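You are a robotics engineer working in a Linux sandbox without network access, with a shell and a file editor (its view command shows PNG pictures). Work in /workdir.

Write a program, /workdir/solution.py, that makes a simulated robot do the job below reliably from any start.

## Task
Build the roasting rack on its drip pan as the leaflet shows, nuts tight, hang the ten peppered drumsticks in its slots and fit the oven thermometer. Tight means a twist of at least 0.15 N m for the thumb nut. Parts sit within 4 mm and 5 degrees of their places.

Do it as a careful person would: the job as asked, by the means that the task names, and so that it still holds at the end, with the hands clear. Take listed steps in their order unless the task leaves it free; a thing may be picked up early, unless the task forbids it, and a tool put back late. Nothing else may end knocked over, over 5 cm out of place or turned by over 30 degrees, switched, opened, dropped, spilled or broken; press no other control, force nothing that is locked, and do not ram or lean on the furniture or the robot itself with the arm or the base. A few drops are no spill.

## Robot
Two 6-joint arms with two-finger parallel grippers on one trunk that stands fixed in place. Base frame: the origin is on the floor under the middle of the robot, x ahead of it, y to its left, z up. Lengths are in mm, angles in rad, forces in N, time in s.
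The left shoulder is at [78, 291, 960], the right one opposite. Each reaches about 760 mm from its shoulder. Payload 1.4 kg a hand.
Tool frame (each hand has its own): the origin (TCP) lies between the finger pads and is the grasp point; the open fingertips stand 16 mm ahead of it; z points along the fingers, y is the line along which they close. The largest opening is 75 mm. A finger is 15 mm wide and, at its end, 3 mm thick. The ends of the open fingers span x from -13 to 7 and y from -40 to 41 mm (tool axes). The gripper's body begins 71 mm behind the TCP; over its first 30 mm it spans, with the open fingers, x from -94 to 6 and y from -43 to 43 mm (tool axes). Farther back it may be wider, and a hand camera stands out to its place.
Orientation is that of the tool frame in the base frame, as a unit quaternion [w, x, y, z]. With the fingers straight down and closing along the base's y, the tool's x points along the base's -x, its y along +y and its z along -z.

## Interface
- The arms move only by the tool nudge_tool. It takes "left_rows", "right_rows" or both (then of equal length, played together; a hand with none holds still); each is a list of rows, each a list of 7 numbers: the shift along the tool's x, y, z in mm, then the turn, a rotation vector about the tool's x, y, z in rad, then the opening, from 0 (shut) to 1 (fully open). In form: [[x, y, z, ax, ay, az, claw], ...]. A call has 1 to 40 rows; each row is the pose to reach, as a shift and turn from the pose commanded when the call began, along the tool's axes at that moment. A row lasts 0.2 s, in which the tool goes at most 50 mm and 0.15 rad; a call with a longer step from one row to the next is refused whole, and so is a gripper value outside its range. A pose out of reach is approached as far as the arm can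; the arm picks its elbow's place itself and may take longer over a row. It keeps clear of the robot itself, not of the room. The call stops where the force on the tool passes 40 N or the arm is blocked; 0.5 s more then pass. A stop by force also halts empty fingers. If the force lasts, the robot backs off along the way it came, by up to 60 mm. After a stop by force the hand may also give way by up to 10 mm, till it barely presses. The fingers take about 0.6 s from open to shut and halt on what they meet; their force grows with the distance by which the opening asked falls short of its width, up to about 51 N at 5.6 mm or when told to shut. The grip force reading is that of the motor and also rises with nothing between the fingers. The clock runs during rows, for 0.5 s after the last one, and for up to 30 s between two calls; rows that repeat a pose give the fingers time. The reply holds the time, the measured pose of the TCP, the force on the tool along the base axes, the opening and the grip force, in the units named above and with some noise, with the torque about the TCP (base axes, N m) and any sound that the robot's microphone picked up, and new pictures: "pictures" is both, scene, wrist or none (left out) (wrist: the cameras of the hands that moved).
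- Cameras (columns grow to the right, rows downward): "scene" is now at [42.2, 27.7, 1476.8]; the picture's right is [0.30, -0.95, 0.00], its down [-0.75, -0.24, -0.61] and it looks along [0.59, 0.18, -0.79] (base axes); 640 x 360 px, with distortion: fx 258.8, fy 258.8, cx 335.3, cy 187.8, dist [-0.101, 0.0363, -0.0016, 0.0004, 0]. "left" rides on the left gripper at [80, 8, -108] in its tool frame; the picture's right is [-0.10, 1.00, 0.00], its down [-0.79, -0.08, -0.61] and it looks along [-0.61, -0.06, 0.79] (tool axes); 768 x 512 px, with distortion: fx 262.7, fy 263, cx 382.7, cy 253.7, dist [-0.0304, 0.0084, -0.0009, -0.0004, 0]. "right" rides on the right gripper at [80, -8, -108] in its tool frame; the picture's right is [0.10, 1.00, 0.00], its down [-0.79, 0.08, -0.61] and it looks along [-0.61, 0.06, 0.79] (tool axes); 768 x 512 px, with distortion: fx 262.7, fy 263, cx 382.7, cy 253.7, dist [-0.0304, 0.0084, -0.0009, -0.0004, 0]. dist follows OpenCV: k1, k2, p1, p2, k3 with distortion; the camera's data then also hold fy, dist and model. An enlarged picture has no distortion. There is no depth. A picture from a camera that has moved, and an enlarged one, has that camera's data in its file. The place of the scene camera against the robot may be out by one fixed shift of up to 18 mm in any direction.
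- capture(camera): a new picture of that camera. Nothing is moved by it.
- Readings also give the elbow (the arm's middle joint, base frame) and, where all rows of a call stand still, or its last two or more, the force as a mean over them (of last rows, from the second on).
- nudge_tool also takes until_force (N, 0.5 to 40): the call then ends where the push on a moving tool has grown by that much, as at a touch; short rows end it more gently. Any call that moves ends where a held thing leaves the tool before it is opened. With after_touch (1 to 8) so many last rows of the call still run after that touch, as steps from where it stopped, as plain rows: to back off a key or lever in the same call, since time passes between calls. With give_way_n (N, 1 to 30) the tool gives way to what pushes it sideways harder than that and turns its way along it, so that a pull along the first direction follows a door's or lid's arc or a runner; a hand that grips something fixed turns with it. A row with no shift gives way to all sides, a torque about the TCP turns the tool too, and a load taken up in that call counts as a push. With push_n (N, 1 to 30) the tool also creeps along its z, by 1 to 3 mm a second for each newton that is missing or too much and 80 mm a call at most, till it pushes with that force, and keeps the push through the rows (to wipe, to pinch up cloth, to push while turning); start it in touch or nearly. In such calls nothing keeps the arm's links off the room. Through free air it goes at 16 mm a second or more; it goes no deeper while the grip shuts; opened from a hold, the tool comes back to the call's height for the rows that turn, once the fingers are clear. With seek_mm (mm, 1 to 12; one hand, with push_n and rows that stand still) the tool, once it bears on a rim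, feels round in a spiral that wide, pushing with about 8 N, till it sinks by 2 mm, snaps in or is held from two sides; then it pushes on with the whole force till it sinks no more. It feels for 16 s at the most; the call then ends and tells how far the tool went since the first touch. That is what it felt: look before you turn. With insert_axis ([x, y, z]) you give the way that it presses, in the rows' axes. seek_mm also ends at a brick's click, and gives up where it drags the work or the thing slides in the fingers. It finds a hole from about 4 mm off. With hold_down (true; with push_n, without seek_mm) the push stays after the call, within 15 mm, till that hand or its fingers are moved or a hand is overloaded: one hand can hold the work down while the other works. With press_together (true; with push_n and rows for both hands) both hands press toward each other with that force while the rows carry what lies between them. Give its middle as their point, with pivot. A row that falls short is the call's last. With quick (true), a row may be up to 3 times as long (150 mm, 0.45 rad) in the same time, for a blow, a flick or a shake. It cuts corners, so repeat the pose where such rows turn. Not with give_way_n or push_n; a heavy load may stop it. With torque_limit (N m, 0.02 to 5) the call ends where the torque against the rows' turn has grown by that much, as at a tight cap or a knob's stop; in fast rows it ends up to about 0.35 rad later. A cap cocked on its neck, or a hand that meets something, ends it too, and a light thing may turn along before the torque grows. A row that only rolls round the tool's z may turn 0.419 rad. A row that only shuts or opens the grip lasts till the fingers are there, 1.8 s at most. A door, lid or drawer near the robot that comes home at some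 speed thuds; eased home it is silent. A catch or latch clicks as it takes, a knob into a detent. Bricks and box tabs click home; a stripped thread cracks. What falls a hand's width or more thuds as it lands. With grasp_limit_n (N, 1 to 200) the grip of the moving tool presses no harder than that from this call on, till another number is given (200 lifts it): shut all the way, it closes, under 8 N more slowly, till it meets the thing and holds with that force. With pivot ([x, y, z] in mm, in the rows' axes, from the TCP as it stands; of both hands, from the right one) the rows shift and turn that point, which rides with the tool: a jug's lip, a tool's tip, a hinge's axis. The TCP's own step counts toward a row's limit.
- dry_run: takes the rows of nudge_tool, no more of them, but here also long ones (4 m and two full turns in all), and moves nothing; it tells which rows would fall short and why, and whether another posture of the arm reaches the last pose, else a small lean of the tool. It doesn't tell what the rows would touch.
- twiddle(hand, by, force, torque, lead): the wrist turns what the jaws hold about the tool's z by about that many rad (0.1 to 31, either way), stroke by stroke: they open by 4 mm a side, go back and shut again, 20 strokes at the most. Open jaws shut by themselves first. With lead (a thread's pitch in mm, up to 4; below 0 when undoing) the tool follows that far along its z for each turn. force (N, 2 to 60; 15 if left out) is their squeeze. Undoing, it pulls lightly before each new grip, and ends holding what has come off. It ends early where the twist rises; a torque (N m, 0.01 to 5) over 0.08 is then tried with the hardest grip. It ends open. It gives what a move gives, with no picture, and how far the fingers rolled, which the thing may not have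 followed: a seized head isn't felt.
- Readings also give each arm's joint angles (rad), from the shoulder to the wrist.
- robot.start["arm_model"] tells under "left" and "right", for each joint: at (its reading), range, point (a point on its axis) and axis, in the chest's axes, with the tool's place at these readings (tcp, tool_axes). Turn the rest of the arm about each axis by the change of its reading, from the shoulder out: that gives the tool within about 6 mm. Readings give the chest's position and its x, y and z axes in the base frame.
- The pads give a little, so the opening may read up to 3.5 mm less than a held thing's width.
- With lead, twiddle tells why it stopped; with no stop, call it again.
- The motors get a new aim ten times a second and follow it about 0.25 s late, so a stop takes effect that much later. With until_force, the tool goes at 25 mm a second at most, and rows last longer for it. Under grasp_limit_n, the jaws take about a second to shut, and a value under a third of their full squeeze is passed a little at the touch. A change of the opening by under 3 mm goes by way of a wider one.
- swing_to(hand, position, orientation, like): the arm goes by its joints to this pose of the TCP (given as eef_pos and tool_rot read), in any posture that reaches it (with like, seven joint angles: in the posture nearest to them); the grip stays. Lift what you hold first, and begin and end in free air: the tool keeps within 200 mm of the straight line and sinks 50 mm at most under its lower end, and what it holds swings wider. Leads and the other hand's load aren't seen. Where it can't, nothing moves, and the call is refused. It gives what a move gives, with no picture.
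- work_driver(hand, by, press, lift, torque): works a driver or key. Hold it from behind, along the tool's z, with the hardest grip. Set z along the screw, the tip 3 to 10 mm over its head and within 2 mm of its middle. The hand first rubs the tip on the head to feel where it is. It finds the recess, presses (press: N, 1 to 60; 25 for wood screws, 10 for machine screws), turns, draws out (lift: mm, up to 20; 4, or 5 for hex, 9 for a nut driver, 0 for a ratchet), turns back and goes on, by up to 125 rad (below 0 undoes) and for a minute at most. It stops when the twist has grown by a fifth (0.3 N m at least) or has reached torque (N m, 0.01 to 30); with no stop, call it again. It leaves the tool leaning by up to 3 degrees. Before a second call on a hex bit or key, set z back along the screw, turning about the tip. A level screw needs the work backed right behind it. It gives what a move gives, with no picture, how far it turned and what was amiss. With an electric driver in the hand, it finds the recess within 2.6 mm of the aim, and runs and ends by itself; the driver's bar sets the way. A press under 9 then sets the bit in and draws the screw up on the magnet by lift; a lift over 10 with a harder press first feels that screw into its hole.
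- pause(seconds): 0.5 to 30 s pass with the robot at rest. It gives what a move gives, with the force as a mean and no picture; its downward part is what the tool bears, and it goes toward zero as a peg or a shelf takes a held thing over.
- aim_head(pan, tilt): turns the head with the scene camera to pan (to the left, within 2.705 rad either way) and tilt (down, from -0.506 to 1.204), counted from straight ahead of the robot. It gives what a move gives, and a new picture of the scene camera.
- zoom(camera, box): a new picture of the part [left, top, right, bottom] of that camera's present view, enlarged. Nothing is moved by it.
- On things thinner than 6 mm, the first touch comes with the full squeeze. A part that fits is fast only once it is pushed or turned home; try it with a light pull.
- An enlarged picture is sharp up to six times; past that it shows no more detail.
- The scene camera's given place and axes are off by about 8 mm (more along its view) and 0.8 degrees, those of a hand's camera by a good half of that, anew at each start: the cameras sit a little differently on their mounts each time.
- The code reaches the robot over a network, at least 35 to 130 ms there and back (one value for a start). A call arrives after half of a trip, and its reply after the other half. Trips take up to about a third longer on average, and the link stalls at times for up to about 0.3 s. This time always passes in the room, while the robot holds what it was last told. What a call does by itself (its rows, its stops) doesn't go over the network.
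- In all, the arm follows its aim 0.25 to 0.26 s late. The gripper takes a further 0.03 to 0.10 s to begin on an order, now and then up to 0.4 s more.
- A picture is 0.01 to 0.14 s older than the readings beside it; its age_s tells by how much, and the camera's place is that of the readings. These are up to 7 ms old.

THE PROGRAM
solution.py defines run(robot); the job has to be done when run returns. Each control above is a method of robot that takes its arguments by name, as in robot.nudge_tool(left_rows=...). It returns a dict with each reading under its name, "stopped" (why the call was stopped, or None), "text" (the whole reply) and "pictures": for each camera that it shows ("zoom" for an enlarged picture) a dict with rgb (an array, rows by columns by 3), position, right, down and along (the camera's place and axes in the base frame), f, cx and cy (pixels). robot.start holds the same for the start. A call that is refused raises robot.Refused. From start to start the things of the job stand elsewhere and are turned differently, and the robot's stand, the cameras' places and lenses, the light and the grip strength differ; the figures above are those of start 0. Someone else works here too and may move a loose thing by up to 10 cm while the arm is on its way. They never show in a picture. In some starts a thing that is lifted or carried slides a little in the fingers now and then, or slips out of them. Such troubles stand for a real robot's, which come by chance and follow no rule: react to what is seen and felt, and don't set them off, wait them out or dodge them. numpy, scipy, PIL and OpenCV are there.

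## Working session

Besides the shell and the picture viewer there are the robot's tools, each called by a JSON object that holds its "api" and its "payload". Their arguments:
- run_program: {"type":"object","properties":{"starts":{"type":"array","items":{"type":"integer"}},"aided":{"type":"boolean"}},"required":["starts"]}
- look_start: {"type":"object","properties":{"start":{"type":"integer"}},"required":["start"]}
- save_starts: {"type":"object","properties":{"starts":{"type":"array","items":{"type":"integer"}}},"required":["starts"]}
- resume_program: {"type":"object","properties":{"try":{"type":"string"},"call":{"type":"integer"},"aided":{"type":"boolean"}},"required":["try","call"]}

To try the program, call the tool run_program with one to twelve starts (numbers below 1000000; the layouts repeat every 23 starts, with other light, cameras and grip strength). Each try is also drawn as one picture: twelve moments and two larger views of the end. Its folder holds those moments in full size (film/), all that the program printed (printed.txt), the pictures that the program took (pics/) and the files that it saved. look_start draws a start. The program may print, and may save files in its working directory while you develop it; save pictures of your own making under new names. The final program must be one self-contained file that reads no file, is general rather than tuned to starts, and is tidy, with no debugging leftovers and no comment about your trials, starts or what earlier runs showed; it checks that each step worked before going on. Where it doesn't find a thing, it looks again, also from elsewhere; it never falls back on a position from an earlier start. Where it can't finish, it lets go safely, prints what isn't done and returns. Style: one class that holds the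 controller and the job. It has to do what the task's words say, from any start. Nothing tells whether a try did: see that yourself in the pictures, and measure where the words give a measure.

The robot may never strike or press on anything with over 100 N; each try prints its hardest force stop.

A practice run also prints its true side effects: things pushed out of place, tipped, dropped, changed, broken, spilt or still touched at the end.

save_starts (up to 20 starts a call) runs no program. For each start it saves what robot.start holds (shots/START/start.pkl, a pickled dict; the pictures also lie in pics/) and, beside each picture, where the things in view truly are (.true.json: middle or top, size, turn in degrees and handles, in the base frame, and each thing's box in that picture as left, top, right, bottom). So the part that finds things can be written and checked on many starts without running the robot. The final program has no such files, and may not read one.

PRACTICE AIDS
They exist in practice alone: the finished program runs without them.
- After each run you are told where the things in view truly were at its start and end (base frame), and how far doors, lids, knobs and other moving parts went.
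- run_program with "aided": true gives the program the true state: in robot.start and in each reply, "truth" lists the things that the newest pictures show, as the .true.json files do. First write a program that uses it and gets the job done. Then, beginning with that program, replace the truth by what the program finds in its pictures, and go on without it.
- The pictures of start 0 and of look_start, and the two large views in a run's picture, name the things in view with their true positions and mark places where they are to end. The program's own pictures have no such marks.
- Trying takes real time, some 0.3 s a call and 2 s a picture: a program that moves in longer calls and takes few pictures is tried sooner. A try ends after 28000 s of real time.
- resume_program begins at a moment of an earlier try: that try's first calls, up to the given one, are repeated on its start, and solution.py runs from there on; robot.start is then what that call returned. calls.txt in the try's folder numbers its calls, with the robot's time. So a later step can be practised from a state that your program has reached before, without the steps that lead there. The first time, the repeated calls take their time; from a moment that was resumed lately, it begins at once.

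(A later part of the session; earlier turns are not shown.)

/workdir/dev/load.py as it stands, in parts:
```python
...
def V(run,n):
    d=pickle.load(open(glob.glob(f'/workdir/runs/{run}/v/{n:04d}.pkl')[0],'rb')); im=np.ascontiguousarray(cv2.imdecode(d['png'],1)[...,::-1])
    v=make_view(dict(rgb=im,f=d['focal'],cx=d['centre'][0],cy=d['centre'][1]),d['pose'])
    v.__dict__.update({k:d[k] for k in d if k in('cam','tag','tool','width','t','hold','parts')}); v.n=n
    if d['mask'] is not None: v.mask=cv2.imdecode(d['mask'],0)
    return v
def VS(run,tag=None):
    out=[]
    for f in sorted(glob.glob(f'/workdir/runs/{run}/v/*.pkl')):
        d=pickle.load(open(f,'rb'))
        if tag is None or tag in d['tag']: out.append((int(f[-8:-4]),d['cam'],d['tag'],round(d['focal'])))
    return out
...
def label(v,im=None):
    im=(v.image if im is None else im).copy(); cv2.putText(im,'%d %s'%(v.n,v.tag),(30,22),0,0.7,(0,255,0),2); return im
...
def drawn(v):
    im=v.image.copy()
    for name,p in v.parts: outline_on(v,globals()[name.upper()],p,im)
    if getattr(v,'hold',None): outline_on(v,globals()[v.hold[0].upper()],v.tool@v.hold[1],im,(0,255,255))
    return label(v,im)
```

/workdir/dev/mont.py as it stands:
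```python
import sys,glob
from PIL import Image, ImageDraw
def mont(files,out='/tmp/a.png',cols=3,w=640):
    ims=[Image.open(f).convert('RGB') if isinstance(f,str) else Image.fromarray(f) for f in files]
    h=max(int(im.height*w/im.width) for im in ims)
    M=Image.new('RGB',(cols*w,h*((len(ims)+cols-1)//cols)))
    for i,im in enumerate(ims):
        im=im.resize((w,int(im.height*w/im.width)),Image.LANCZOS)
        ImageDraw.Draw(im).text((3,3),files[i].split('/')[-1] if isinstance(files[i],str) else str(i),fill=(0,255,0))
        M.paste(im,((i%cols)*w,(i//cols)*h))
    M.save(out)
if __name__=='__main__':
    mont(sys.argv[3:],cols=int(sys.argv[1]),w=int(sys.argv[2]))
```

{"api": "run_program", "payload": {"starts": [1,10,5,7,12,6,4,2,0,13], "aided": true}}

```text
start 1: the program ran to its end; ended at 397 s after 231 calls; force stops 0; side effects: rs plate is still touched; picture: runs/011_start1/film.png
truly, at the start (base frame, mm): rack leg middle [405.0, -305.0, 833.0], turned -90.0 degrees; rack leg middle [405.0, -370.0, 833.0], turned -90.0 degrees; rack leg middle [470.0, -305.0, 833.0], turned -90.0 degrees; rack leg middle [470.0, -370.0, 833.0], turned -90.0 degrees; slotted plate middle [440.0, 395.0, 777.0], turned -90.0 degrees; chicken drumstick middle [299.0, 231.0, 766.0], turned 94.0 degrees; chicken drumstick middle [374.0, 231.0, 766.0], turned 87.0 degrees; chicken drumstick middle [438.0, 231.0, 766.0], turned 92.0 degrees; chicken drumstick middle [512.0, 231.0, 766.0], turned 86.0 degrees; chicken drumstick middle [575.0, 231.0, 766.0], turned 93.0 degrees; chicken drumstick middle [300.0, -171.0, 766.0], turned -92.0 degrees; chicken drumstick middle [374.0, -171.0, 766.0], turned -86.0 degrees; chicken drumstick middle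 [437.0, -171.0, 766.0], turned -93.0 degrees; chicken drumstick middle [512.0, -171.0, 766.0], turned -87.0 degrees; chicken drumstick middle [575.0, -171.0, 766.0], turned -94.0 degrees; oven thermometer middle [609.0, -346.0, 762.0], turned 93.0 degrees
truly, at the end (base frame, mm): rack leg middle [583.0, -15.0, 837.0], turned -90.0 degrees; rack leg middle [297.0, -15.0, 837.0], turned 0.0 degrees; rack leg middle [583.0, 75.0, 837.0], turned 90.0 degrees; rack leg middle [297.0, 75.0, 837.0], turned 0.0 degrees; slotted plate middle [439.0, 31.0, 939.0], turned -76.0 degrees; chicken drumstick middle [299.0, 231.0, 766.0], turned 94.0 degrees; chicken drumstick middle [374.0, 231.0, 766.0], turned 87.0 degrees; chicken drumstick middle [438.0, 231.0, 766.0], turned 92.0 degrees; chicken drumstick middle [512.0, 231.0, 766.0], turned 86.0 degrees; chicken drumstick middle [575.0, 231.0, 766.0], turned 93.0 degrees; chicken drumstick middle [300.0, -171.0, 766.0], turned -92.0 degrees; chicken drumstick middle [374.0, -171.0, 766.0], turned -86.0 degrees; chicken drumstick middle [437.0, -171.0, 766.0], turned -93.0 degrees; chicken drumstick middle [512.0, -171.0, 766.0], turned -87.0 degrees; chicken drumstick middle [575.0, -171.0, 766.0], turned -94.0 degrees; oven thermometer middle [609.0, -346.0, 762.0], turned 93.0 degrees
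 np.c_[CORNERS, np.zeros(4)], twist=0.012)
    ~~~~~~~~~^^^^^^^^^^^^^^^^^^^^^^^^^^^^^^^^^^^^^^^^^^^^^^^^^^^^^^^^^^^^^^^^^^^^^^^^^
  File "solution.py", line 1344, in mate
    raise Trouble("a %s does not go into its place" % arm.part.kind.name)
<run_path>.Trouble: a plate does not go into its place

start 10: the program ran to its end; ended at 348 s after 208 calls; force stops 0; side effects: rs plate is still touched; picture: runs/011_start10/film.png
truly, at the start (base frame, mm): rack leg middle [455.0, -355.0, 833.0], turned -90.0 degrees; rack leg middle [455.0, -420.0, 833.0], turned -90.0 degrees; rack leg middle [520.0, -355.0, 833.0], turned -90.0 degrees; rack leg middle [520.0, -420.0, 833.0], turned -90.0 degrees; slotted plate middle [490.0, 345.0, 777.0], turned -90.0 degrees; chicken drumstick middle [349.0, 181.0, 766.0], turned 94.0 degrees; chicken drumstick middle [424.0, 181.0, 766.0], turned 87.0 degrees; chicken drumstick middle [488.0, 181.0, 766.0], turned 92.0 degrees; chicken drumstick middle [562.0, 181.0, 766.0], turned 86.0 degrees; chicken drumstick middle [625.0, 181.0, 766.0], turned 93.0 degrees; chicken drumstick middle [350.0, -221.0, 766.0], turned -92.0 degrees; chicken drumstick middle [424.0, -221.0, 766.0], turned -86.0 degrees; chicken drumstick middle [487.0, -221.0, 766.0], turned -93.0 degrees; chicken drumstick middle [562.0, -221.0, 766.0], turned -87.0 degrees; chicken drumstick middle [625.0, -221.0, 766.0], turned -94.0 degrees; oven thermometer middle [781.0, -470.0, 780.0], turned 154.0 degrees
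truly, at the end (base frame, mm): rack leg middle [633.0, 25.0, 837.0], turned -90.0 degrees; rack leg middle [347.0, -65.0, 837.0], turned -90.0 degrees; rack leg middle [633.0, -65.0, 837.0], turned -90.0 degrees; rack leg middle [347.0, 25.0, 837.0], turned 0.0 degrees; slotted plate middle [486.0, -19.0, 940.0], turned -77.0 degrees; chicken drumstick middle [349.0, 181.0, 766.0], turned 94.0 degrees; chicken drumstick middle [424.0, 181.0, 766.0], turned 87.0 degrees; chicken drumstick middle [488.0, 181.0, 766.0], turned 92.0 degrees; chicken drumstick middle [562.0, 181.0, 766.0], turned 86.0 degrees; chicken drumstick middle [625.0, 181.0, 766.0], turned 93.0 degrees; chicken drumstick middle [350.0, -221.0, 766.0], turned -92.0 degrees; chicken drumstick middle [424.0, -221.0, 766.0], turned -86.0 degrees; chicken drumstick middle [487.0, -221.0, 766.0], turned -93.0 degrees; chicken drumstick middle [562.0, -221.0, 766.0], turned -87.0 degrees; chicken drumstick middle [625.0, -221.0, 766.0], turned -94.0 degrees; oven thermometer middle [781.0, -470.0, 780.0], turned 154.0 degrees
 np.c_[CORNERS, np.zeros(4)], twist=0.012)
    ~~~~~~~~~^^^^^^^^^^^^^^^^^^^^^^^^^^^^^^^^^^^^^^^^^^^^^^^^^^^^^^^^^^^^^^^^^^^^^^^^^
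  File "solution.py", line 1344, in mate
    raise Trouble("a %s does not go into its place" % arm.part.kind.name)
<run_path>.Trouble: a plate does not go into its place

start 5: the program ran to its end; ended at 236 s after 129 calls; force stops 0; side effects: rs leg3 is still touched; picture: runs/011_start5/film.png
truly, at the start (base frame, mm): rack leg middle [455.0, -205.0, 833.0], turned -90.0 degrees; rack leg middle [455.0, -270.0, 833.0], turned -90.0 degrees; rack leg middle [520.0, -205.0, 833.0], turned -90.0 degrees; rack leg middle [520.0, -270.0, 833.0], turned -90.0 degrees; slotted plate middle [490.0, 495.0, 777.0], turned -90.0 degrees; chicken drumstick middle [349.0, 331.0, 766.0], turned 94.0 degrees; chicken drumstick middle [424.0, 331.0, 766.0], turned 87.0 degrees; chicken drumstick middle [488.0, 331.0, 766.0], turned 92.0 degrees; chicken drumstick middle [562.0, 331.0, 766.0], turned 86.0 degrees; chicken drumstick middle [625.0, 331.0, 766.0], turned 93.0 degrees; chicken drumstick middle [350.0, -71.0, 766.0], turned -92.0 degrees; chicken drumstick middle [424.0, -71.0, 766.0], turned -86.0 degrees; chicken drumstick middle [487.0, -71.0, 766.0], turned -93.0 degrees; chicken drumstick middle [562.0, -71.0, 766.0], turned -87.0 degrees; chicken drumstick middle [625.0, -71.0, 766.0], turned -94.0 degrees; oven thermometer middle [289.0, -444.0, 780.0], turned 160.0 degrees
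truly, at the end (base frame, mm): rack leg middle [455.0, -205.0, 833.0], turned -90.0 degrees; rack leg middle [455.0, -270.0, 833.0], turned -90.0 degrees; rack leg middle [520.0, -205.0, 833.0], turned -90.0 degrees; rack leg middle [624.0, 178.0, 838.0], turned 2.0 degrees; slotted plate middle [490.0, 495.0, 777.0], turned -90.0 degrees; chicken drumstick middle [349.0, 331.0, 766.0], turned 94.0 degrees; chicken drumstick middle [424.0, 331.0, 766.0], turned 87.0 degrees; chicken drumstick middle [488.0, 331.0, 766.0], turned 92.0 degrees; chicken drumstick middle [562.0, 331.0, 766.0], turned 86.0 degrees; chicken drumstick middle [625.0, 331.0, 766.0], turned 93.0 degrees; chicken drumstick middle [350.0, -71.0, 766.0], turned -92.0 degrees; chicken drumstick middle [424.0, -71.0, 766.0], turned -86.0 degrees; chicken drumstick middle [487.0, -71.0, 766.0], turned -93.0 degrees; chicken drumstick middle [562.0, -71.0, 766.0], turned -87.0 degrees; chicken drumstick middle [625.0, -71.0, 766.0], turned -94.0 degrees; oven thermometer middle [289.0, -444.0, 780.0], turned 160.0 degrees
ne 1404, in fit_leg
    self.mate(hand, goal, tool, SOCKET_TOP - PAN_FLOOR)
    ~~~~~~~~~^^^^^^^^^^^^^^^^^^^^^^^^^^^^^^^^^^^^^^^^^^
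  File "solution.py", line 1344, in mate
    raise Trouble("a %s does not go into its place" % arm.part.kind.name)
<run_path>.Trouble: a leg does not go into its place

start 7: the program ran to its end; ended at 352 s after 203 calls; force stops 0; side effects: rs plate is still touched; picture: runs/011_start7/film.png
truly, at the start (base frame, mm): rack leg middle [355.0, -205.0, 833.0], turned -90.0 degrees; rack leg middle [355.0, -270.0, 833.0], turned -90.0 degrees; rack leg middle [420.0, -205.0, 833.0], turned -90.0 degrees; rack leg middle [420.0, -270.0, 833.0], turned -90.0 degrees; slotted plate middle [390.0, 495.0, 777.0], turned -90.0 degrees; chicken drumstick middle [248.0, 331.0, 766.0], turned 94.0 degrees; chicken drumstick middle [323.0, 331.0, 766.0], turned 87.0 degrees; chicken drumstick middle [388.0, 331.0, 766.0], turned 92.0 degrees; chicken drumstick middle [462.0, 331.0, 766.0], turned 86.0 degrees; chicken drumstick middle [525.0, 331.0, 766.0], turned 93.0 degrees; chicken drumstick middle [250.0, -71.0, 766.0], turned -92.0 degrees; chicken drumstick middle [324.0, -71.0, 766.0], turned -86.0 degrees; chicken drumstick middle [387.0, -71.0, 766.0], turned -93.0 degrees; chicken drumstick middle [462.0, -71.0, 766.0], turned -87.0 degrees; chicken drumstick middle [525.0, -71.0, 766.0], turned -94.0 degrees; oven thermometer middle [269.0, -222.0, 772.0], turned 85.0 degrees
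truly, at the end (base frame, mm): rack leg middle [533.0, 175.0, 837.0], turned 0.0 degrees; rack leg middle [247.0, 175.0, 837.0], turned 0.0 degrees; rack leg middle [247.0, 85.0, 837.0], turned 0.0 degrees; rack leg middle [532.0, 86.0, 837.0], turned 90.0 degrees; slotted plate middle [388.0, 132.0, 940.0], turned -102.0 degrees; chicken drumstick middle [248.0, 331.0, 766.0], turned 94.0 degrees; chicken drumstick middle [323.0, 331.0, 766.0], turned 87.0 degrees; chicken drumstick middle [388.0, 331.0, 766.0], turned 92.0 degrees; chicken drumstick middle [462.0, 331.0, 766.0], turned 86.0 degrees; chicken drumstick middle [525.0, 331.0, 766.0], turned 93.0 degrees; chicken drumstick middle [250.0, -71.0, 766.0], turned -92.0 degrees; chicken drumstick middle [324.0, -71.0, 766.0], turned -86.0 degrees; chicken drumstick middle [387.0, -71.0, 766.0], turned -93.0 degrees; chicken drumstick middle [462.0, -71.0, 766.0], turned -87.0 degrees; chicken drumstick middle [525.0, -71.0, 766.0], turned -94.0 degrees; oven thermometer middle [269.0, -218.0, 772.0], turned 85.0 degrees
 np.c_[CORNERS, np.zeros(4)], twist=0.012)
    ~~~~~~~~~^^^^^^^^^^^^^^^^^^^^^^^^^^^^^^^^^^^^^^^^^^^^^^^^^^^^^^^^^^^^^^^^^^^^^^^^^
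  File "solution.py", line 1344, in mate
    raise Trouble("a %s does not go into its place" % arm.part.kind.name)
<run_path>.Trouble: a plate does not go into its place

start 12: the program ran to its end; ended at 338 s after 196 calls; force stops 0; side effects: rs plate is still touched; picture: runs/011_start12/film.png
truly, at the start (base frame, mm): rack leg middle [455.0, -405.0, 833.0], turned -90.0 degrees; rack leg middle [455.0, -470.0, 833.0], turned -90.0 degrees; rack leg middle [520.0, -405.0, 833.0], turned -90.0 degrees; rack leg middle [520.0, -470.0, 833.0], turned -90.0 degrees; slotted plate middle [490.0, 295.0, 777.0], turned -90.0 degrees; chicken drumstick middle [349.0, 131.0, 766.0], turned 94.0 degrees; chicken drumstick middle [424.0, 131.0, 766.0], turned 87.0 degrees; chicken drumstick middle [488.0, 131.0, 766.0], turned 92.0 degrees; chicken drumstick middle [562.0, 131.0, 766.0], turned 86.0 degrees; chicken drumstick middle [625.0, 131.0, 766.0], turned 93.0 degrees; chicken drumstick middle [350.0, -271.0, 766.0], turned -92.0 degrees; chicken drumstick middle [424.0, -271.0, 766.0], turned -86.0 degrees; chicken drumstick middle [487.0, -271.0, 766.0], turned -93.0 degrees; chicken drumstick middle [562.0, -271.0, 766.0], turned -87.0 degrees; chicken drumstick middle [625.0, -271.0, 766.0], turned -94.0 degrees; oven thermometer middle [326.0, -383.0, 772.0], turned 160.0 degrees
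truly, at the end (base frame, mm): rack leg middle [633.0, -25.0, 837.0], turned -90.0 degrees; rack leg middle [347.0, -25.0, 837.0], turned -90.0 degrees; rack leg middle [631.0, -112.0, 837.0], turned -90.0 degrees; rack leg middle [347.0, -115.0, 837.0], turned -90.0 degrees; slotted plate middle [487.0, -67.0, 942.0], turned -79.0 degrees; chicken drumstick middle [349.0, 131.0, 766.0], turned 94.0 degrees; chicken drumstick middle [424.0, 131.0, 766.0], turned 87.0 degrees; chicken drumstick middle [488.0, 131.0, 766.0], turned 92.0 degrees; chicken drumstick middle [562.0, 131.0, 766.0], turned 86.0 degrees; chicken drumstick middle [625.0, 131.0, 766.0], turned 93.0 degrees; chicken drumstick middle [350.0, -271.0, 766.0], turned -92.0 degrees; chicken drumstick middle [424.0, -271.0, 766.0], turned -86.0 degrees; chicken drumstick middle [487.0, -271.0, 766.0], turned -93.0 degrees; chicken drumstick middle [562.0, -271.0, 766.0], turned -87.0 degrees; chicken drumstick middle [625.0, -271.0, 766.0], turned -94.0 degrees; oven thermometer middle [322.0, -382.0, 772.0], turned 160.0 degrees
 np.c_[CORNERS, np.zeros(4)], twist=0.012)
    ~~~~~~~~~^^^^^^^^^^^^^^^^^^^^^^^^^^^^^^^^^^^^^^^^^^^^^^^^^^^^^^^^^^^^^^^^^^^^^^^^^
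  File "solution.py", line 1344, in mate
    raise Trouble("a %s does not go into its place" % arm.part.kind.name)
<run_path>.Trouble: a plate does not go into its place

start 6: the program ran to its end; ended at 306 s after 183 calls; force stops 0; side effects: rs plate is still touched; picture: runs/011_start6/film.png
truly, at the start (base frame, mm): rack leg middle [355.0, -305.0, 833.0], turned -90.0 degrees; rack leg middle [355.0, -370.0, 833.0], turned -90.0 degrees; rack leg middle [420.0, -305.0, 833.0], turned -90.0 degrees; rack leg middle [420.0, -370.0, 833.0], turned -90.0 degrees; slotted plate middle [390.0, 395.0, 777.0], turned -90.0 degrees; chicken drumstick middle [249.0, 231.0, 766.0], turned 94.0 degrees; chicken drumstick middle [324.0, 231.0, 766.0], turned 87.0 degrees; chicken drumstick middle [388.0, 231.0, 766.0], turned 92.0 degrees; chicken drumstick middle [462.0, 231.0, 766.0], turned 86.0 degrees; chicken drumstick middle [525.0, 231.0, 766.0], turned 93.0 degrees; chicken drumstick middle [250.0, -171.0, 766.0], turned -92.0 degrees; chicken drumstick middle [324.0, -171.0, 766.0], turned -86.0 degrees; chicken drumstick middle [387.0, -171.0, 766.0], turned -93.0 degrees; chicken drumstick middle [462.0, -171.0, 766.0], turned -87.0 degrees; chicken drumstick middle [525.0, -171.0, 766.0], turned -94.0 degrees; oven thermometer middle [541.0, -346.0, 772.0], turned 150.0 degrees
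truly, at the end (base frame, mm): rack leg middle [533.0, 75.0, 837.0], turned -90.0 degrees; rack leg middle [247.0, -15.0, 837.0], turned 0.0 degrees; rack leg middle [533.0, -15.0, 837.0], turned -90.0 degrees; rack leg middle [247.0, 75.0, 837.0], turned 0.0 degrees; slotted plate middle [389.0, 33.0, 941.0], turned -75.0 degrees; chicken drumstick middle [249.0, 231.0, 766.0], turned 94.0 degrees; chicken drumstick middle [324.0, 231.0, 766.0], turned 87.0 degrees; chicken drumstick middle [388.0, 231.0, 766.0], turned 92.0 degrees; chicken drumstick middle [462.0, 231.0, 766.0], turned 86.0 degrees; chicken drumstick middle [525.0, 231.0, 766.0], turned 93.0 degrees; chicken drumstick middle [250.0, -171.0, 766.0], turned -92.0 degrees; chicken drumstick middle [324.0, -171.0, 766.0], turned -86.0 degrees; chicken drumstick middle [387.0, -171.0, 766.0], turned -93.0 degrees; chicken drumstick middle [462.0, -171.0, 766.0], turned -87.0 degrees; chicken drumstick middle [525.0, -171.0, 766.0], turned -94.0 degrees; oven thermometer middle [537.0, -344.0, 772.0], turned 149.0 degrees
 np.c_[CORNERS, np.zeros(4)], twist=0.012)
    ~~~~~~~~~^^^^^^^^^^^^^^^^^^^^^^^^^^^^^^^^^^^^^^^^^^^^^^^^^^^^^^^^^^^^^^^^^^^^^^^^^
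  File "solution.py", line 1344, in mate
    raise Trouble("a %s does not go into its place" % arm.part.kind.name)
<run_path>.Trouble: a plate does not go into its place

start 4: the program ran to its end; ended at 281 s after 88 calls; force stops 0; side effects: none; picture: runs/011_start4/film.png
truly, at the start (base frame, mm): rack leg middle [405.0, -255.0, 833.0], turned -90.0 degrees; rack leg middle [405.0, -320.0, 833.0], turned -90.0 degrees; rack leg middle [470.0, -255.0, 833.0], turned -90.0 degrees; rack leg middle [470.0, -320.0, 833.0], turned -90.0 degrees; slotted plate middle [440.0, 445.0, 777.0], turned -90.0 degrees; chicken drumstick middle [299.0, 281.0, 766.0], turned 94.0 degrees; chicken drumstick middle [374.0, 281.0, 766.0], turned 87.0 degrees; chicken drumstick middle [438.0, 281.0, 766.0], turned 92.0 degrees; chicken drumstick middle [512.0, 281.0, 766.0], turned 86.0 degrees; chicken drumstick middle [575.0, 281.0, 766.0], turned 93.0 degrees; chicken drumstick middle [300.0, -121.0, 766.0], turned -92.0 degrees; chicken drumstick middle [374.0, -121.0, 766.0], turned -86.0 degrees; chicken drumstick middle [437.0, -121.0, 766.0], turned -93.0 degrees; chicken drumstick middle [512.0, -121.0, 766.0], turned -87.0 degrees; chicken drumstick middle [575.0, -121.0, 766.0], turned -94.0 degrees; oven thermometer middle [530.0, -255.0, 772.0], turned -51.0 degrees
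truly, at the end (base frame, mm): rack leg middle [406.0, -250.0, 833.0], turned -96.0 degrees; rack leg middle [411.0, -320.0, 833.0], turned -90.0 degrees; rack leg middle [470.0, -255.0, 833.0], turned -90.0 degrees; rack leg middle [470.0, -320.0, 833.0], turned -90.0 degrees; slotted plate middle [440.0, 445.0, 777.0], turned -90.0 degrees; chicken drumstick middle [299.0, 281.0, 766.0], turned 94.0 degrees; chicken drumstick middle [374.0, 281.0, 766.0], turned 87.0 degrees; chicken drumstick middle [438.0, 281.0, 766.0], turned 92.0 degrees; chicken drumstick middle [512.0, 281.0, 766.0], turned 86.0 degrees; chicken drumstick middle [575.0, 281.0, 766.0], turned 93.0 degrees; chicken drumstick middle [300.0, -121.0, 766.0], turned -92.0 degrees; chicken drumstick middle [374.0, -121.0, 766.0], turned -86.0 degrees; chicken drumstick middle [437.0, -121.0, 766.0], turned -93.0 degrees; chicken drumstick middle [512.0, -121.0, 766.0], turned -87.0 degrees; chicken drumstick middle [575.0, -121.0, 766.0], turned -94.0 degrees; oven thermometer middle [527.0, -252.0, 772.0], turned -51.0 degrees

start 2: the program ran to its end; ended at 369 s after 291 calls; force stops 0; side effects: none; picture: runs/011_start2/film.png
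truly, at the start (base frame, mm): rack leg middle [405.0, -205.0, 833.0], turned -90.0 degrees; rack leg middle [405.0, -270.0, 833.0], turned -90.0 degrees; rack leg middle [470.0, -205.0, 833.0], turned -90.0 degrees; rack leg middle [470.0, -270.0, 833.0], turned -90.0 degrees; slotted plate middle [440.0, 495.0, 777.0], turned -90.0 degrees; chicken drumstick middle [298.0, 331.0, 766.0], turned 94.0 degrees; chicken drumstick middle [373.0, 331.0, 766.0], turned 87.0 degrees; chicken drumstick middle [438.0, 331.0, 766.0], turned 92.0 degrees; chicken drumstick middle [512.0, 331.0, 766.0], turned 86.0 degrees; chicken drumstick middle [575.0, 331.0, 766.0], turned 93.0 degrees; chicken drumstick middle [300.0, -71.0, 766.0], turned -92.0 degrees; chicken drumstick middle [374.0, -71.0, 766.0], turned -86.0 degrees; chicken drumstick middle [437.0, -71.0, 766.0], turned -93.0 degrees; chicken drumstick middle [512.0, -71.0, 766.0], turned -87.0 degrees; chicken drumstick middle [575.0, -71.0, 766.0], turned -94.0 degrees; oven thermometer middle [635.0, -196.0, 758.0], turned -168.0 degrees
truly, at the end (base frame, mm): rack leg middle [402.0, -204.0, 833.0], turned -98.0 degrees; rack leg middle [405.0, -270.0, 833.0], turned -90.0 degrees; rack leg middle [470.0, -205.0, 833.0], turned -90.0 degrees; rack leg middle [470.0, -270.0, 833.0], turned -90.0 degrees; slotted plate middle [440.0, 495.0, 777.0], turned -90.0 degrees; chicken drumstick middle [298.0, 331.0, 766.0], turned 94.0 degrees; chicken drumstick middle [373.0, 331.0, 766.0], turned 87.0 degrees; chicken drumstick middle [438.0, 331.0, 766.0], turned 92.0 degrees; chicken drumstick middle [512.0, 331.0, 766.0], turned 86.0 degrees; chicken drumstick middle [575.0, 331.0, 766.0], turned 93.0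 degrees; chicken drumstick middle [300.0, -71.0, 766.0], turned -92.0 degrees; chicken drumstick middle [374.0, -71.0, 766.0], turned -86.0 degrees; chicken drumstick middle [437.0, -71.0, 766.0], turned -93.0 degrees; chicken drumstick middle [512.0, -71.0, 766.0], turned -87.0 degrees; chicken drumstick middle [575.0, -71.0, 766.0], turned -94.0 degrees; oven thermometer middle [635.0, -196.0, 758.0], turned -168.0 degrees
ution.py", line 1537, in screw_test
    a.part=None; s.slide(h,shifted(s.tool(h),60*UP))
                 ~~~~~~~^^^^^^^^^^^^^^^^^^^^^^^^^^^^
  File "solution.py", line 888, in slide
    raise Trouble("a line leaves the %s arm's reach" % hand)
<run_path>.Trouble: a line leaves the right arm's reach

start 0: the program ran to its end; ended at 130 s after 705 calls; force stops 0; side effects: none; picture: runs/011_start0/film.png
truly, at the start (base frame, mm): rack leg middle [405.0, -205.0, 833.0], turned -90.0 degrees; rack leg middle [405.0, -270.0, 833.0], turned -90.0 degrees; rack leg middle [470.0, -205.0, 833.0], turned -90.0 degrees; rack leg middle [470.0, -270.0, 833.0], turned -90.0 degrees; slotted plate middle [440.0, 495.0, 777.0], turned -90.0 degrees; chicken drumstick middle [298.0, 331.0, 766.0], turned 94.0 degrees; chicken drumstick middle [373.0, 331.0, 766.0], turned 87.0 degrees; chicken drumstick middle [438.0, 331.0, 766.0], turned 92.0 degrees; chicken drumstick middle [512.0, 331.0, 766.0], turned 86.0 degrees; chicken drumstick middle [575.0, 331.0, 766.0], turned 93.0 degrees; chicken drumstick middle [300.0, -71.0, 766.0], turned -92.0 degrees; chicken drumstick middle [374.0, -71.0, 766.0], turned -86.0 degrees; chicken drumstick middle [437.0, -71.0, 766.0], turned -93.0 degrees; chicken drumstick middle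 [512.0, -71.0, 766.0], turned -87.0 degrees; chicken drumstick middle [575.0, -71.0, 766.0], turned -94.0 degrees; oven thermometer middle [635.0, -286.0, 784.0], turned -63.0 degrees
truly, at the end (base frame, mm): rack leg middle [405.0, -205.0, 833.0], turned -90.0 degrees; rack leg middle [405.0, -270.0, 833.0], turned -90.0 degrees; rack leg middle [470.0, -205.0, 833.0], turned -90.0 degrees; rack leg middle [470.0, -270.0, 833.0], turned -90.0 degrees; slotted plate middle [440.0, 495.0, 777.0], turned -90.0 degrees; chicken drumstick middle [298.0, 331.0, 766.0], turned 94.0 degrees; chicken drumstick middle [373.0, 331.0, 766.0], turned 87.0 degrees; chicken drumstick middle [438.0, 331.0, 766.0], turned 92.0 degrees; chicken drumstick middle [512.0, 331.0, 766.0], turned 86.0 degrees; chicken drumstick middle [575.0, 331.0, 766.0], turned 93.0 degrees; chicken drumstick middle [300.0, -71.0, 766.0], turned -92.0 degrees; chicken drumstick middle [374.0, -71.0, 766.0], turned -86.0 degrees; chicken drumstick middle [437.0, -71.0, 766.0], turned -93.0 degrees; chicken drumstick middle [512.0, -71.0, 766.0], turned -87.0 degrees; chicken drumstick middle [575.0, -71.0, 766.0], turned -94.0 degrees; oven thermometer middle [635.0, -286.0, 784.0], turned -63.0 degrees

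start 13: the program ran to its end; ended at 179 s after 105 calls; force stops 0; side effects: none; picture: runs/011_start13/film.png
truly, at the start (base frame, mm): rack leg middle [455.0, -305.0, 833.0], turned -90.0 degrees; rack leg middle [455.0, -370.0, 833.0], turned -90.0 degrees; rack leg middle [520.0, -305.0, 833.0], turned -90.0 degrees; rack leg middle [520.0, -370.0, 833.0], turned -90.0 degrees; slotted plate middle [490.0, 395.0, 777.0], turned -90.0 degrees; chicken drumstick middle [348.0, 231.0, 766.0], turned 94.0 degrees; chicken drumstick middle [423.0, 231.0, 766.0], turned 87.0 degrees; chicken drumstick middle [488.0, 231.0, 766.0], turned 92.0 degrees; chicken drumstick middle [562.0, 231.0, 766.0], turned 86.0 degrees; chicken drumstick middle [625.0, 231.0, 766.0], turned 93.0 degrees; chicken drumstick middle [350.0, -171.0, 766.0], turned -92.0 degrees; chicken drumstick middle [424.0, -171.0, 766.0], turned -86.0 degrees; chicken drumstick middle [488.0, -171.0, 766.0], turned -93.0 degrees; chicken drumstick middle [562.0, -171.0, 766.0], turned -87.0 degrees; chicken drumstick middle [625.0, -171.0, 766.0], turned -94.0 degrees; oven thermometer middle [496.0, -505.0, 780.0], turned -123.0 degrees
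truly, at the end (base frame, mm): rack leg middle [455.0, -305.0, 833.0], turned -90.0 degrees; rack leg middle [455.0, -370.0, 833.0], turned -90.0 degrees; rack leg middle [520.0, -305.0, 833.0], turned -90.0 degrees; rack leg middle [520.0, -370.0, 833.0], turned -90.0 degrees; slotted plate middle [490.0, 395.0, 777.0], turned -90.0 degrees; chicken drumstick middle [348.0, 231.0, 766.0], turned 94.0 degrees; chicken drumstick middle [423.0, 231.0, 766.0], turned 87.0 degrees; chicken drumstick middle [488.0, 231.0, 766.0], turned 92.0 degrees; chicken drumstick middle [562.0, 231.0, 766.0], turned 86.0 degrees; chicken drumstick middle [625.0, 231.0, 766.0], turned 93.0 degrees; chicken drumstick middle [350.0, -163.0, 766.0], turned -97.0 degrees; chicken drumstick middle [415.0, -167.0, 766.0], turned -99.0 degrees; chicken drumstick middle [493.0, -164.0, 766.0], turned -102.0 degrees; chicken drumstick middle [562.0, -171.0, 766.0], turned -87.0 degrees; chicken drumstick middle [625.0, -171.0, 766.0], turned -94.0 degrees; oven thermometer middle [496.0, -505.0, 780.0], turned -123.0 degrees
py", line 1248, in pick_up
    self.travel(hand, self.backed_off(move.tool, 50))
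    ~~~~~~~~~~~^^^^^^^^^^^^^^^^^^^^^^^^^^^^^^^^^^^^^^
  File "solution.py", line 870, in travel
    raise Trouble("a pose is out of the %s arm's reach" % hand)
<run_path>.Trouble: a pose is out of the right arm's reach
```

```bash
cd /workdir/runs; sed -n '/CHECKPOINT legs/,$p' 011_start1/log.txt | cut -c1-170 | head -32; echo; sed -n '/CHECKPOINT ready/,$p' 011_start4/log.txt | cut -c1-330 | grep -v 'look right' | head -60
```

```text
[180 304s] CHECKPOINT legs 180
[180 304s] PICK left plate [ -0.7 362.8 763.5] t0 y19 h 16.0 q [ 19.  27. 119.  14.  22.  45.] -> [  0.   0. 907.] t0 [-37.  24.  88.  38.  -3.  -6.] 1.9
[183 314s]   look left 198 0.65 [ 0.6 -0.3  0.9] [-0.5 -0.   0.1]
[184 314s]   close True [ -0.2 362.3 762.9] t0 y-79
[186 317s]   settle left 0 1.18
[188 320s]   picked True left [ -8.2 363.6 815.8] lead [ -4. -31. -20. -16.  -2.  -7.] F [ 0.6  0.5 -8.5] T [  0. -14.  -3.] w 23.4
[190 324s]   look left UNMATCHED
[190 324s]   hold 117 0.80 [-0.   0.   0.3] [-0.2 -0.2 -0.1]
[195 330s]   settle left 4 4.70
[196 331s]   lower -1.4 [  3.8  -3.2 921.6] F [ 1.6 -0.5  4.7]
[197 338s]   stir [  3.4  -1.8 921.7] F [ 1.9 -0.7  3.3]
[199 339s]   look left UNMATCHED
[199 339s]   hold 56 0.38 [-0.1 -0.1  0.6] [ 0.3 -0.1  0.3]
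[203 344s]   settle left 3 0.77
[204 345s]   lower -1.2 [  1.8  -3.7 921.8] F [-1.8  1.6  1.9]
[205 352s]   stir [  1.3  -4.6 921.7] F [ 1.9 -2.4 -0.5]
[207 353s]   look left UNMATCHED
[207 353s]   hold 61 0.42 [-0.3 -0.   0.4] [-0.2 -0.1  0.3]
[211 358s]   settle left 3 0.93
[212 359s]   lower -1.5 [  2.3  -1.8 921.5] F [-0.2  0.   3.7]
[213 366s]   stir [  1.6  -5.8 921.4] F [-1.5  1.   1. ]
[215 368s]   look left UNMATCHED
[215 368s]   hold 63 0.43 [-0.6 -0.   0.7] [ 0.1 -0.1  0.5]
[219 372s]   settle left 3 0.72
[220 373s]   lower -1.0 [  3.2  -5.5 922. ] F [ 2.2 -1.3  3.3]
[221 380s]   stir [  2.7  -4.6 922.3] F [ 5.4 -2.8 -0.2]
[223 382s]   look left UNMATCHED
[223 382s]   hold 64 0.44 [-0.4 -0.   0.5] [0.  0.4 0.7]
[228 387s]   settle left 4 1.07
[229 388s]   lower -0.9 [  2.6  -4.8 922.1] F [ 2.1 -1.7  2.8]
[230 395s]   stir [  3.   -3.4 921.6] F [-0.4 -0.5  2.2]
[231 397s] Traceback (most recent call last):

[42 89s] CHECKPOINT ready 42
[45 93s]   close True [ -35.5 -335.5  898.1] t0 y114
[45 93s] PICK right nut [ -33.7 -468.   750. ] t2 y147 h 10.0 q [-16.  42. 100.  36.   1.  17.] -> [ -36. -336.  900.] t0 [ 7. 28. 83. 68.  0.  6.] 3.5
[48 98s]   close True [ -35.3 -466.8  746.6] t4 y7
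[50 101s]   settle right 0 1.06
[52 104s]   picked True right [ -37.  -467.1  793.1] lead [ -4. -21.  -6.   6.   5.  -6.] F [ 2.7 -0.2 -4.7] T [ -3. -10.  -4.] w 21.4
[55 109s]   hold 43 0.61 [-1.2  0.9 -0.8] [-0.3  0.1  0.1]
[56 111s]   settle right 0 0.57
[58 111s] above right [ -37.6 -335.4  941.3] lead [  5. -18.   8. -12.  12.  -8.] F [8.3 0.5 2.3] T [ 9. 12. -5.] w 21.4
[58 111s]     nut [-0.4  1.  19.7]
[59 112s]   lower -6.1 [ -35.7 -335.7  910.1] F [0.1 0.1 2.1]
[61 112s] pressed right [ -37.6 -336.2  931.2] lead [ -5.  12.   9. -14.   7.   6.] F [0.1 0.1 2.1] T [4. 7. 4.] w 21.4
[61 112s]     nut [-0.3  0.1  9.6]
[62 119s]   stir [ -37.  -335.6  908.1] F [ 1.7 -0.7 -0.4]
[64 119s] stirred right [ -38.7 -336.1  929.2] lead [ 5.  5. -6.  3. 10.  9.] F [ 1.7 -0.7 -0.4] T [10.  4.  5.] w 21.4
[64 119s]     nut [-1.7  0.2  7.6]
[65 121s] CHECKPOINT on 65
[66 192s]   ! twiddle None ['fingers rolled: 1.623', 'strokes: 5']
[68 192s] tw0 right [ -35.9 -335.1  900.6] lead [  103.   190.  -386.   184.    14. -1894.] F [-1.8  0.1  0.1] T [-1. -2. -3.] w 75.0
[68 192s]     nut [  2.1   0.  -20.9]
[69 218s]   ! twiddle the arm has no room for the strokes ['fingers rolled: 0.052', 'strokes: 3', 'stopped: the arm has no room for the strokes']
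[71 218s] tw1 right [ -32.8 -338.   897.5] lead [  113.   170.  -373.   184.    15. -1891.] F [2.7 0.8 0.7] T [-2. -1. -1.] w 20.6
[71 218s]     nut [  5.1  -2.9 -24. ]
[72 242s]   ! twiddle the arm has no room for the strokes ['fingers rolled: 0.052', 'strokes: 3', 'stopped: the arm has no room for the strokes']
[74 242s] tw2 right [ -36.5 -341.1  887.5] lead [  125.   155.  -395.   200.    22. -1889.] F [ 3.3  1.3 -0.1] T [-1. -2.  0.] w 17.9
[74 242s]     nut [  0.9  -5.9 -34.2]
[75 271s]   ! twiddle the grip shut on nothing ['fingers rolled: 0.035', 'strokes: 2', 'stopped: the grip shut on nothing']
[77 271s] tw3 right [ -41.7 -342.4  875.7] lead [  129.   143.  -428.   229.    23. -1889.] F [-0.9  0.2  1.3] T [2. 5. 0.] w 0.0
[77 271s]     nut [ -4.7  -7.2 -46. ]
[78 273s]   ! twiddle the jaws are shut, and hold nothing ['fingers rolled: 0.0', 'strokes: 0', 'stopped: the jaws are shut, and hold nothing']
[80 273s] tw4 right [ -41.8 -342.4  875.6] lead [  129.   142.  -428.   229.    23. -1889.] F [ 0.6 -0.2  0.9] T [4. 4. 3.] w 0.0
[80 273s]     nut [ -4.7  -7.2 -46.1]
[81 276s]   ! twiddle the jaws are shut, and hold nothing ['fingers rolled: 0.0', 'strokes: 0', 'stopped: the jaws are shut, and hold nothing']
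[83 276s] tw5 right [ -41.8 -342.4  875.5] lead [  129.   142.  -429.   229.    23. -1889.] F [1.2 0.  0.7] T [0. 5. 3.] w 0.0
[83 276s]     nut [ -4.7  -7.2 -46.2]
[84 278s]   ! twiddle the jaws are shut, and hold nothing ['fingers rolled: 0.0', 'strokes: 0', 'stopped: the jaws are shut, and hold nothing']
[86 278s] tw6 right [ -41.9 -342.4  875.5] lead [  129.   142.  -429.   229.    23. -1889.] F [0.7 0.3 0.9] T [0. 6. 0.] w 0.0
[86 278s]     nut [ -4.8  -7.2 -46.2]
[88 281s] END real 579 cpu 36
```

```bash
cd /workdir/runs; sed -n '/PICK/,$p' 011_start2/log.txt | cut -c1-150 | grep -v 'look right\|settle' | head -52 ; cd ../dev; python - <<'E'
from load import *
ims=[]
for r,tags in(('011_start4',('above','pressed','stirred','tw0','tw1','tw2')),('011_start2',('above','pressed','stirred','regrip1','regrip4','regrip7','regrip13','end'))):
    for t in tags:
        L=[n for n,c,tg,f in VS(r) if tg==t and f>300]
        if L: ims.append(label(V(r,L[0])))
ims+=[drawn(V('011_start1',n)) for n in(183,190)]
mont(ims,cols=4,w=480)
E
```

```text
[47 103s] PICK right nut [  39.4 -495.4  749.9] t1 y139 h 10.0 q [-10.  54.  77.  48.   1.   6.] -> [ -35. -336.  901.] t0 [15. 28. 83. 69.  0.  1.] 3
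[50 107s]   close True [  39.2 -496.3  750.5] t4 y13
[54 113s]   picked True right [  37.4 -496.1  793.9] lead [ -3. -25.  -8.   9.  -6.  -6.] F [ 0.7  0.1 -4.1] T [ -6. -15.  -1.] w 21.3
[57 117s]   hold 43 0.61 [-0.5  0.8  1.4] [-0.2  0.   0. ]
[60 118s] above right [ -36.4 -336.4  943. ] lead [  2.  15.   2. -10.   9.  -8.] F [-0.8 -1.1  0.6] T [ 9.  3. -5.] w 21.3
[60 118s]     nut [-0.1  0.5 20.6]
[61 120s]   lower -7.8 [ -33.9 -335.7  908.7] F [0.8 0.9 2. ]
[63 120s] pressed right [ -35.4 -337.1  931.1] lead [ -3.   9.   7. -11.   8.  -5.] F [0.8 0.9 2. ] T [ 3.  9. -4.] w 21.3
[63 120s]     nut [ 0.9 -0.2  8.7]
[64 127s]   stir [ -36.4 -335.1  907.4] F [ 1.  -0.5 -1.3]
[66 127s] stirred right [ -38.  -335.9  929.4] lead [ -0. -17.  -6.  -6. -10.   3.] F [ 1.  -0.5 -1.3] T [-8. -2.  1.] w 21.4
[66 127s]     nut [-1.8  0.9  7.1]
[67 128s] CHECKPOINT on 67
[68 131s] stroke0 right [ -41.7 -340.8  928.7] lead [ -3.  -4.   2. -43. -31.  14.] F [-1.2 -1.3  2.6] T [-26.  15.  13.] w 21.3
[70 134s]   ! nudge_tool None ['right hand out of reach, approached as far as the arm can: row 6 (row 6: joint 6 at its end (1 is at the shoulder); sh
[72 136s]   ! nudge_tool None ['right hand out of reach, approached as far as the arm can: row 3 (row 3: joint 6 at its end (1 is at the shoulder); sh
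[74 138s]   ! nudge_tool None ['right hand out of reach, approached as far as the arm can: row 2 (row 2: joint 6 at its end (1 is at the shoulder); sh
[76 140s]   ! nudge_tool None ['right hand out of reach, approached as far as the arm can: row 2 (row 2: joint 6 at its end (1 is at the shoulder); sh
[78 142s]   ! nudge_tool None ['right hand out of reach, approached as far as the arm can: row 2 (row 2: joint 6 at its end (1 is at the shoulder); sh
[82 144s] regrip1 right [ -45.7 -337.6  935.9] lead [  4.   8. -10.   5.   2.   4.] F [ 0.4 -0.4 -0.1] T [-3.  4.  1.] w 22.8
[82 144s]     nut [-8.4 -2.  13.6]
[83 145s]   ! nudge_tool None ['right hand out of reach, approached as far as the arm can: row 1 (row 1: joint 6 at its end (1 is at the shoulder); sh
[83 145s] stroke1 right [ -44.6 -336.4  935.2] lead [0. 0. 0. 0. 0. 0.] F [-0.2  0.2  0.4] T [-1.  1. -3.] w 22.8
[86 148s]   ! nudge_tool None ['right hand out of reach, approached as far as the arm can: row 2 (row 2: joint 6 at its end (1 is at the shoulder); sh
[88 150s]   ! nudge_tool None ['right hand out of reach, approached as far as the arm can: row 2 (row 2: joint 6 at its end (1 is at the shoulder); sh
[90 152s]   ! nudge_tool None ['right hand out of reach, approached as far as the arm can: row 4 (row 4: joint 6 at its end (1 is at the shoulder); sh
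[92 154s]   ! nudge_tool None ['right hand out of reach, approached as far as the arm can: row 2 (row 2: joint 6 at its end (1 is at the shoulder); sh
[94 156s]   ! nudge_tool None ['right hand out of reach, approached as far as the arm can: row 3 (row 3: joint 6 at its end (1 is at the shoulder); sh
[97 160s]   ! nudge_tool None ['right hand out of reach, approached as far as the arm can: row 1 (row 1: joint 6 at its end (1 is at the shoulder); sh
[97 160s] stroke2 right [ -46.  -323.1  947.3] lead [0. 0. 0. 0. 0. 0.] F [ 0.2  0.7 -0.3] T [-2. -7.  3.] w 0.0
[100 163s]   ! nudge_tool None ['right hand out of reach, approached as far as the arm can: row 2 (row 2: joint 6 at its end (1 is at the shoulder); s
[102 165s]   ! nudge_tool None ['right hand out of reach, approached as far as the arm can: row 4 (row 4: joint 6 at its end (1 is at the shoulder); s
[104 167s]   ! nudge_tool None ['right hand out of reach, approached as far as the arm can: row 3 (row 3: joint 6 at its end (1 is at the shoulder); s
[106 169s]   ! nudge_tool None ['right hand out of reach, approached as far as the arm can: row 2 (row 2: joint 6 at its end (1 is at the shoulder); s
[108 171s]   ! nudge_tool None ['right hand out of reach, approached as far as the arm can: row 4 (row 4: joint 6 at its end (1 is at the shoulder); s
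[111 176s]   ! nudge_tool None ['right hand out of reach, approached as far as the arm can: row 1 (row 1: joint 6 at its end (1 is at the shoulder); s
[111 176s] stroke3 right [ -69.6 -303.3  955.2] lead [0. 0. 0. 0. 0. 0.] F [0.3 0.5 0.1] T [ 0.  1. -3.] w 0.0
[114 178s]   ! nudge_tool None ['right hand out of reach, approached as far as the arm can: row 2 (row 2: joint 6 at its end (1 is at the shoulder); s
[116 181s]   ! nudge_tool None ['right hand out of reach, approached as far as the arm can: row 4 (row 4: joint 6 at its end (1 is at the shoulder); s
[118 183s]   ! nudge_tool None ['right hand out of reach, approached as far as the arm can: row 4 (row 4: joint 6 at its end (1 is at the shoulder); s
[120 185s]   ! nudge_tool None ['right hand out of reach, approached as far as the arm can: row 4 (row 4: joint 6 at its end (1 is at the shoulder); s
[122 187s]   ! nudge_tool None ['right hand out of reach, approached as far as the arm can: row 4 (row 4: joint 6 at its end (1 is at the shoulder); s
[126 191s] regrip4 right [ -76.6 -288.   962.8] lead [  2.   8. -11.   6.  -1.   3.] F [-0.2  0.3 -0.5] T [-4. -5.  1.] w 0.0
[126 191s]     nut [-39.2  49.1  40.5]
[127 192s]   ! nudge_tool None ['right hand out of reach, approached as far as the arm can: row 1 (row 1: joint 6 at its end (1 is at the shoulder); s
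[127 192s] stroke4 right [ -75.4 -286.5  962.2] lead [0. 0. 0. 0. 0. 0.] F [0.1 0.5 0.1] T [ 1. -3.  1.] w 0.0
[130 194s]   ! nudge_tool None ['right hand out of reach, approached as far as the arm can: row 2 (row 2: joint 6 at its end (1 is at the shoulder); s
[132 196s]   ! nudge_tool None ['right hand out of reach, approached as far as the arm can: row 3 (row 3: joint 6 at its end (1 is at the shoulder); s
[134 198s]   ! nudge_tool None ['right hand out of reach, approached as far as the arm can: row 3 (row 3: joint 6 at its end (1 is at the shoulder); s
[136 201s]   ! nudge_tool None ['right hand out of reach, approached as far as the arm can: row 4 (row 4: joint 6 at its end (1 is at the shoulder); s
[138 203s]   ! nudge_tool None ['right hand out of reach, approached as far as the arm can: row 4 (row 4: joint 6 at its end (1 is at the shoulder); s
[141 207s]   ! nudge_tool None ['right hand out of reach, approached as far as the arm can: row 1 (row 1: joint 6 at its end (1 is at the shoulder); s
```

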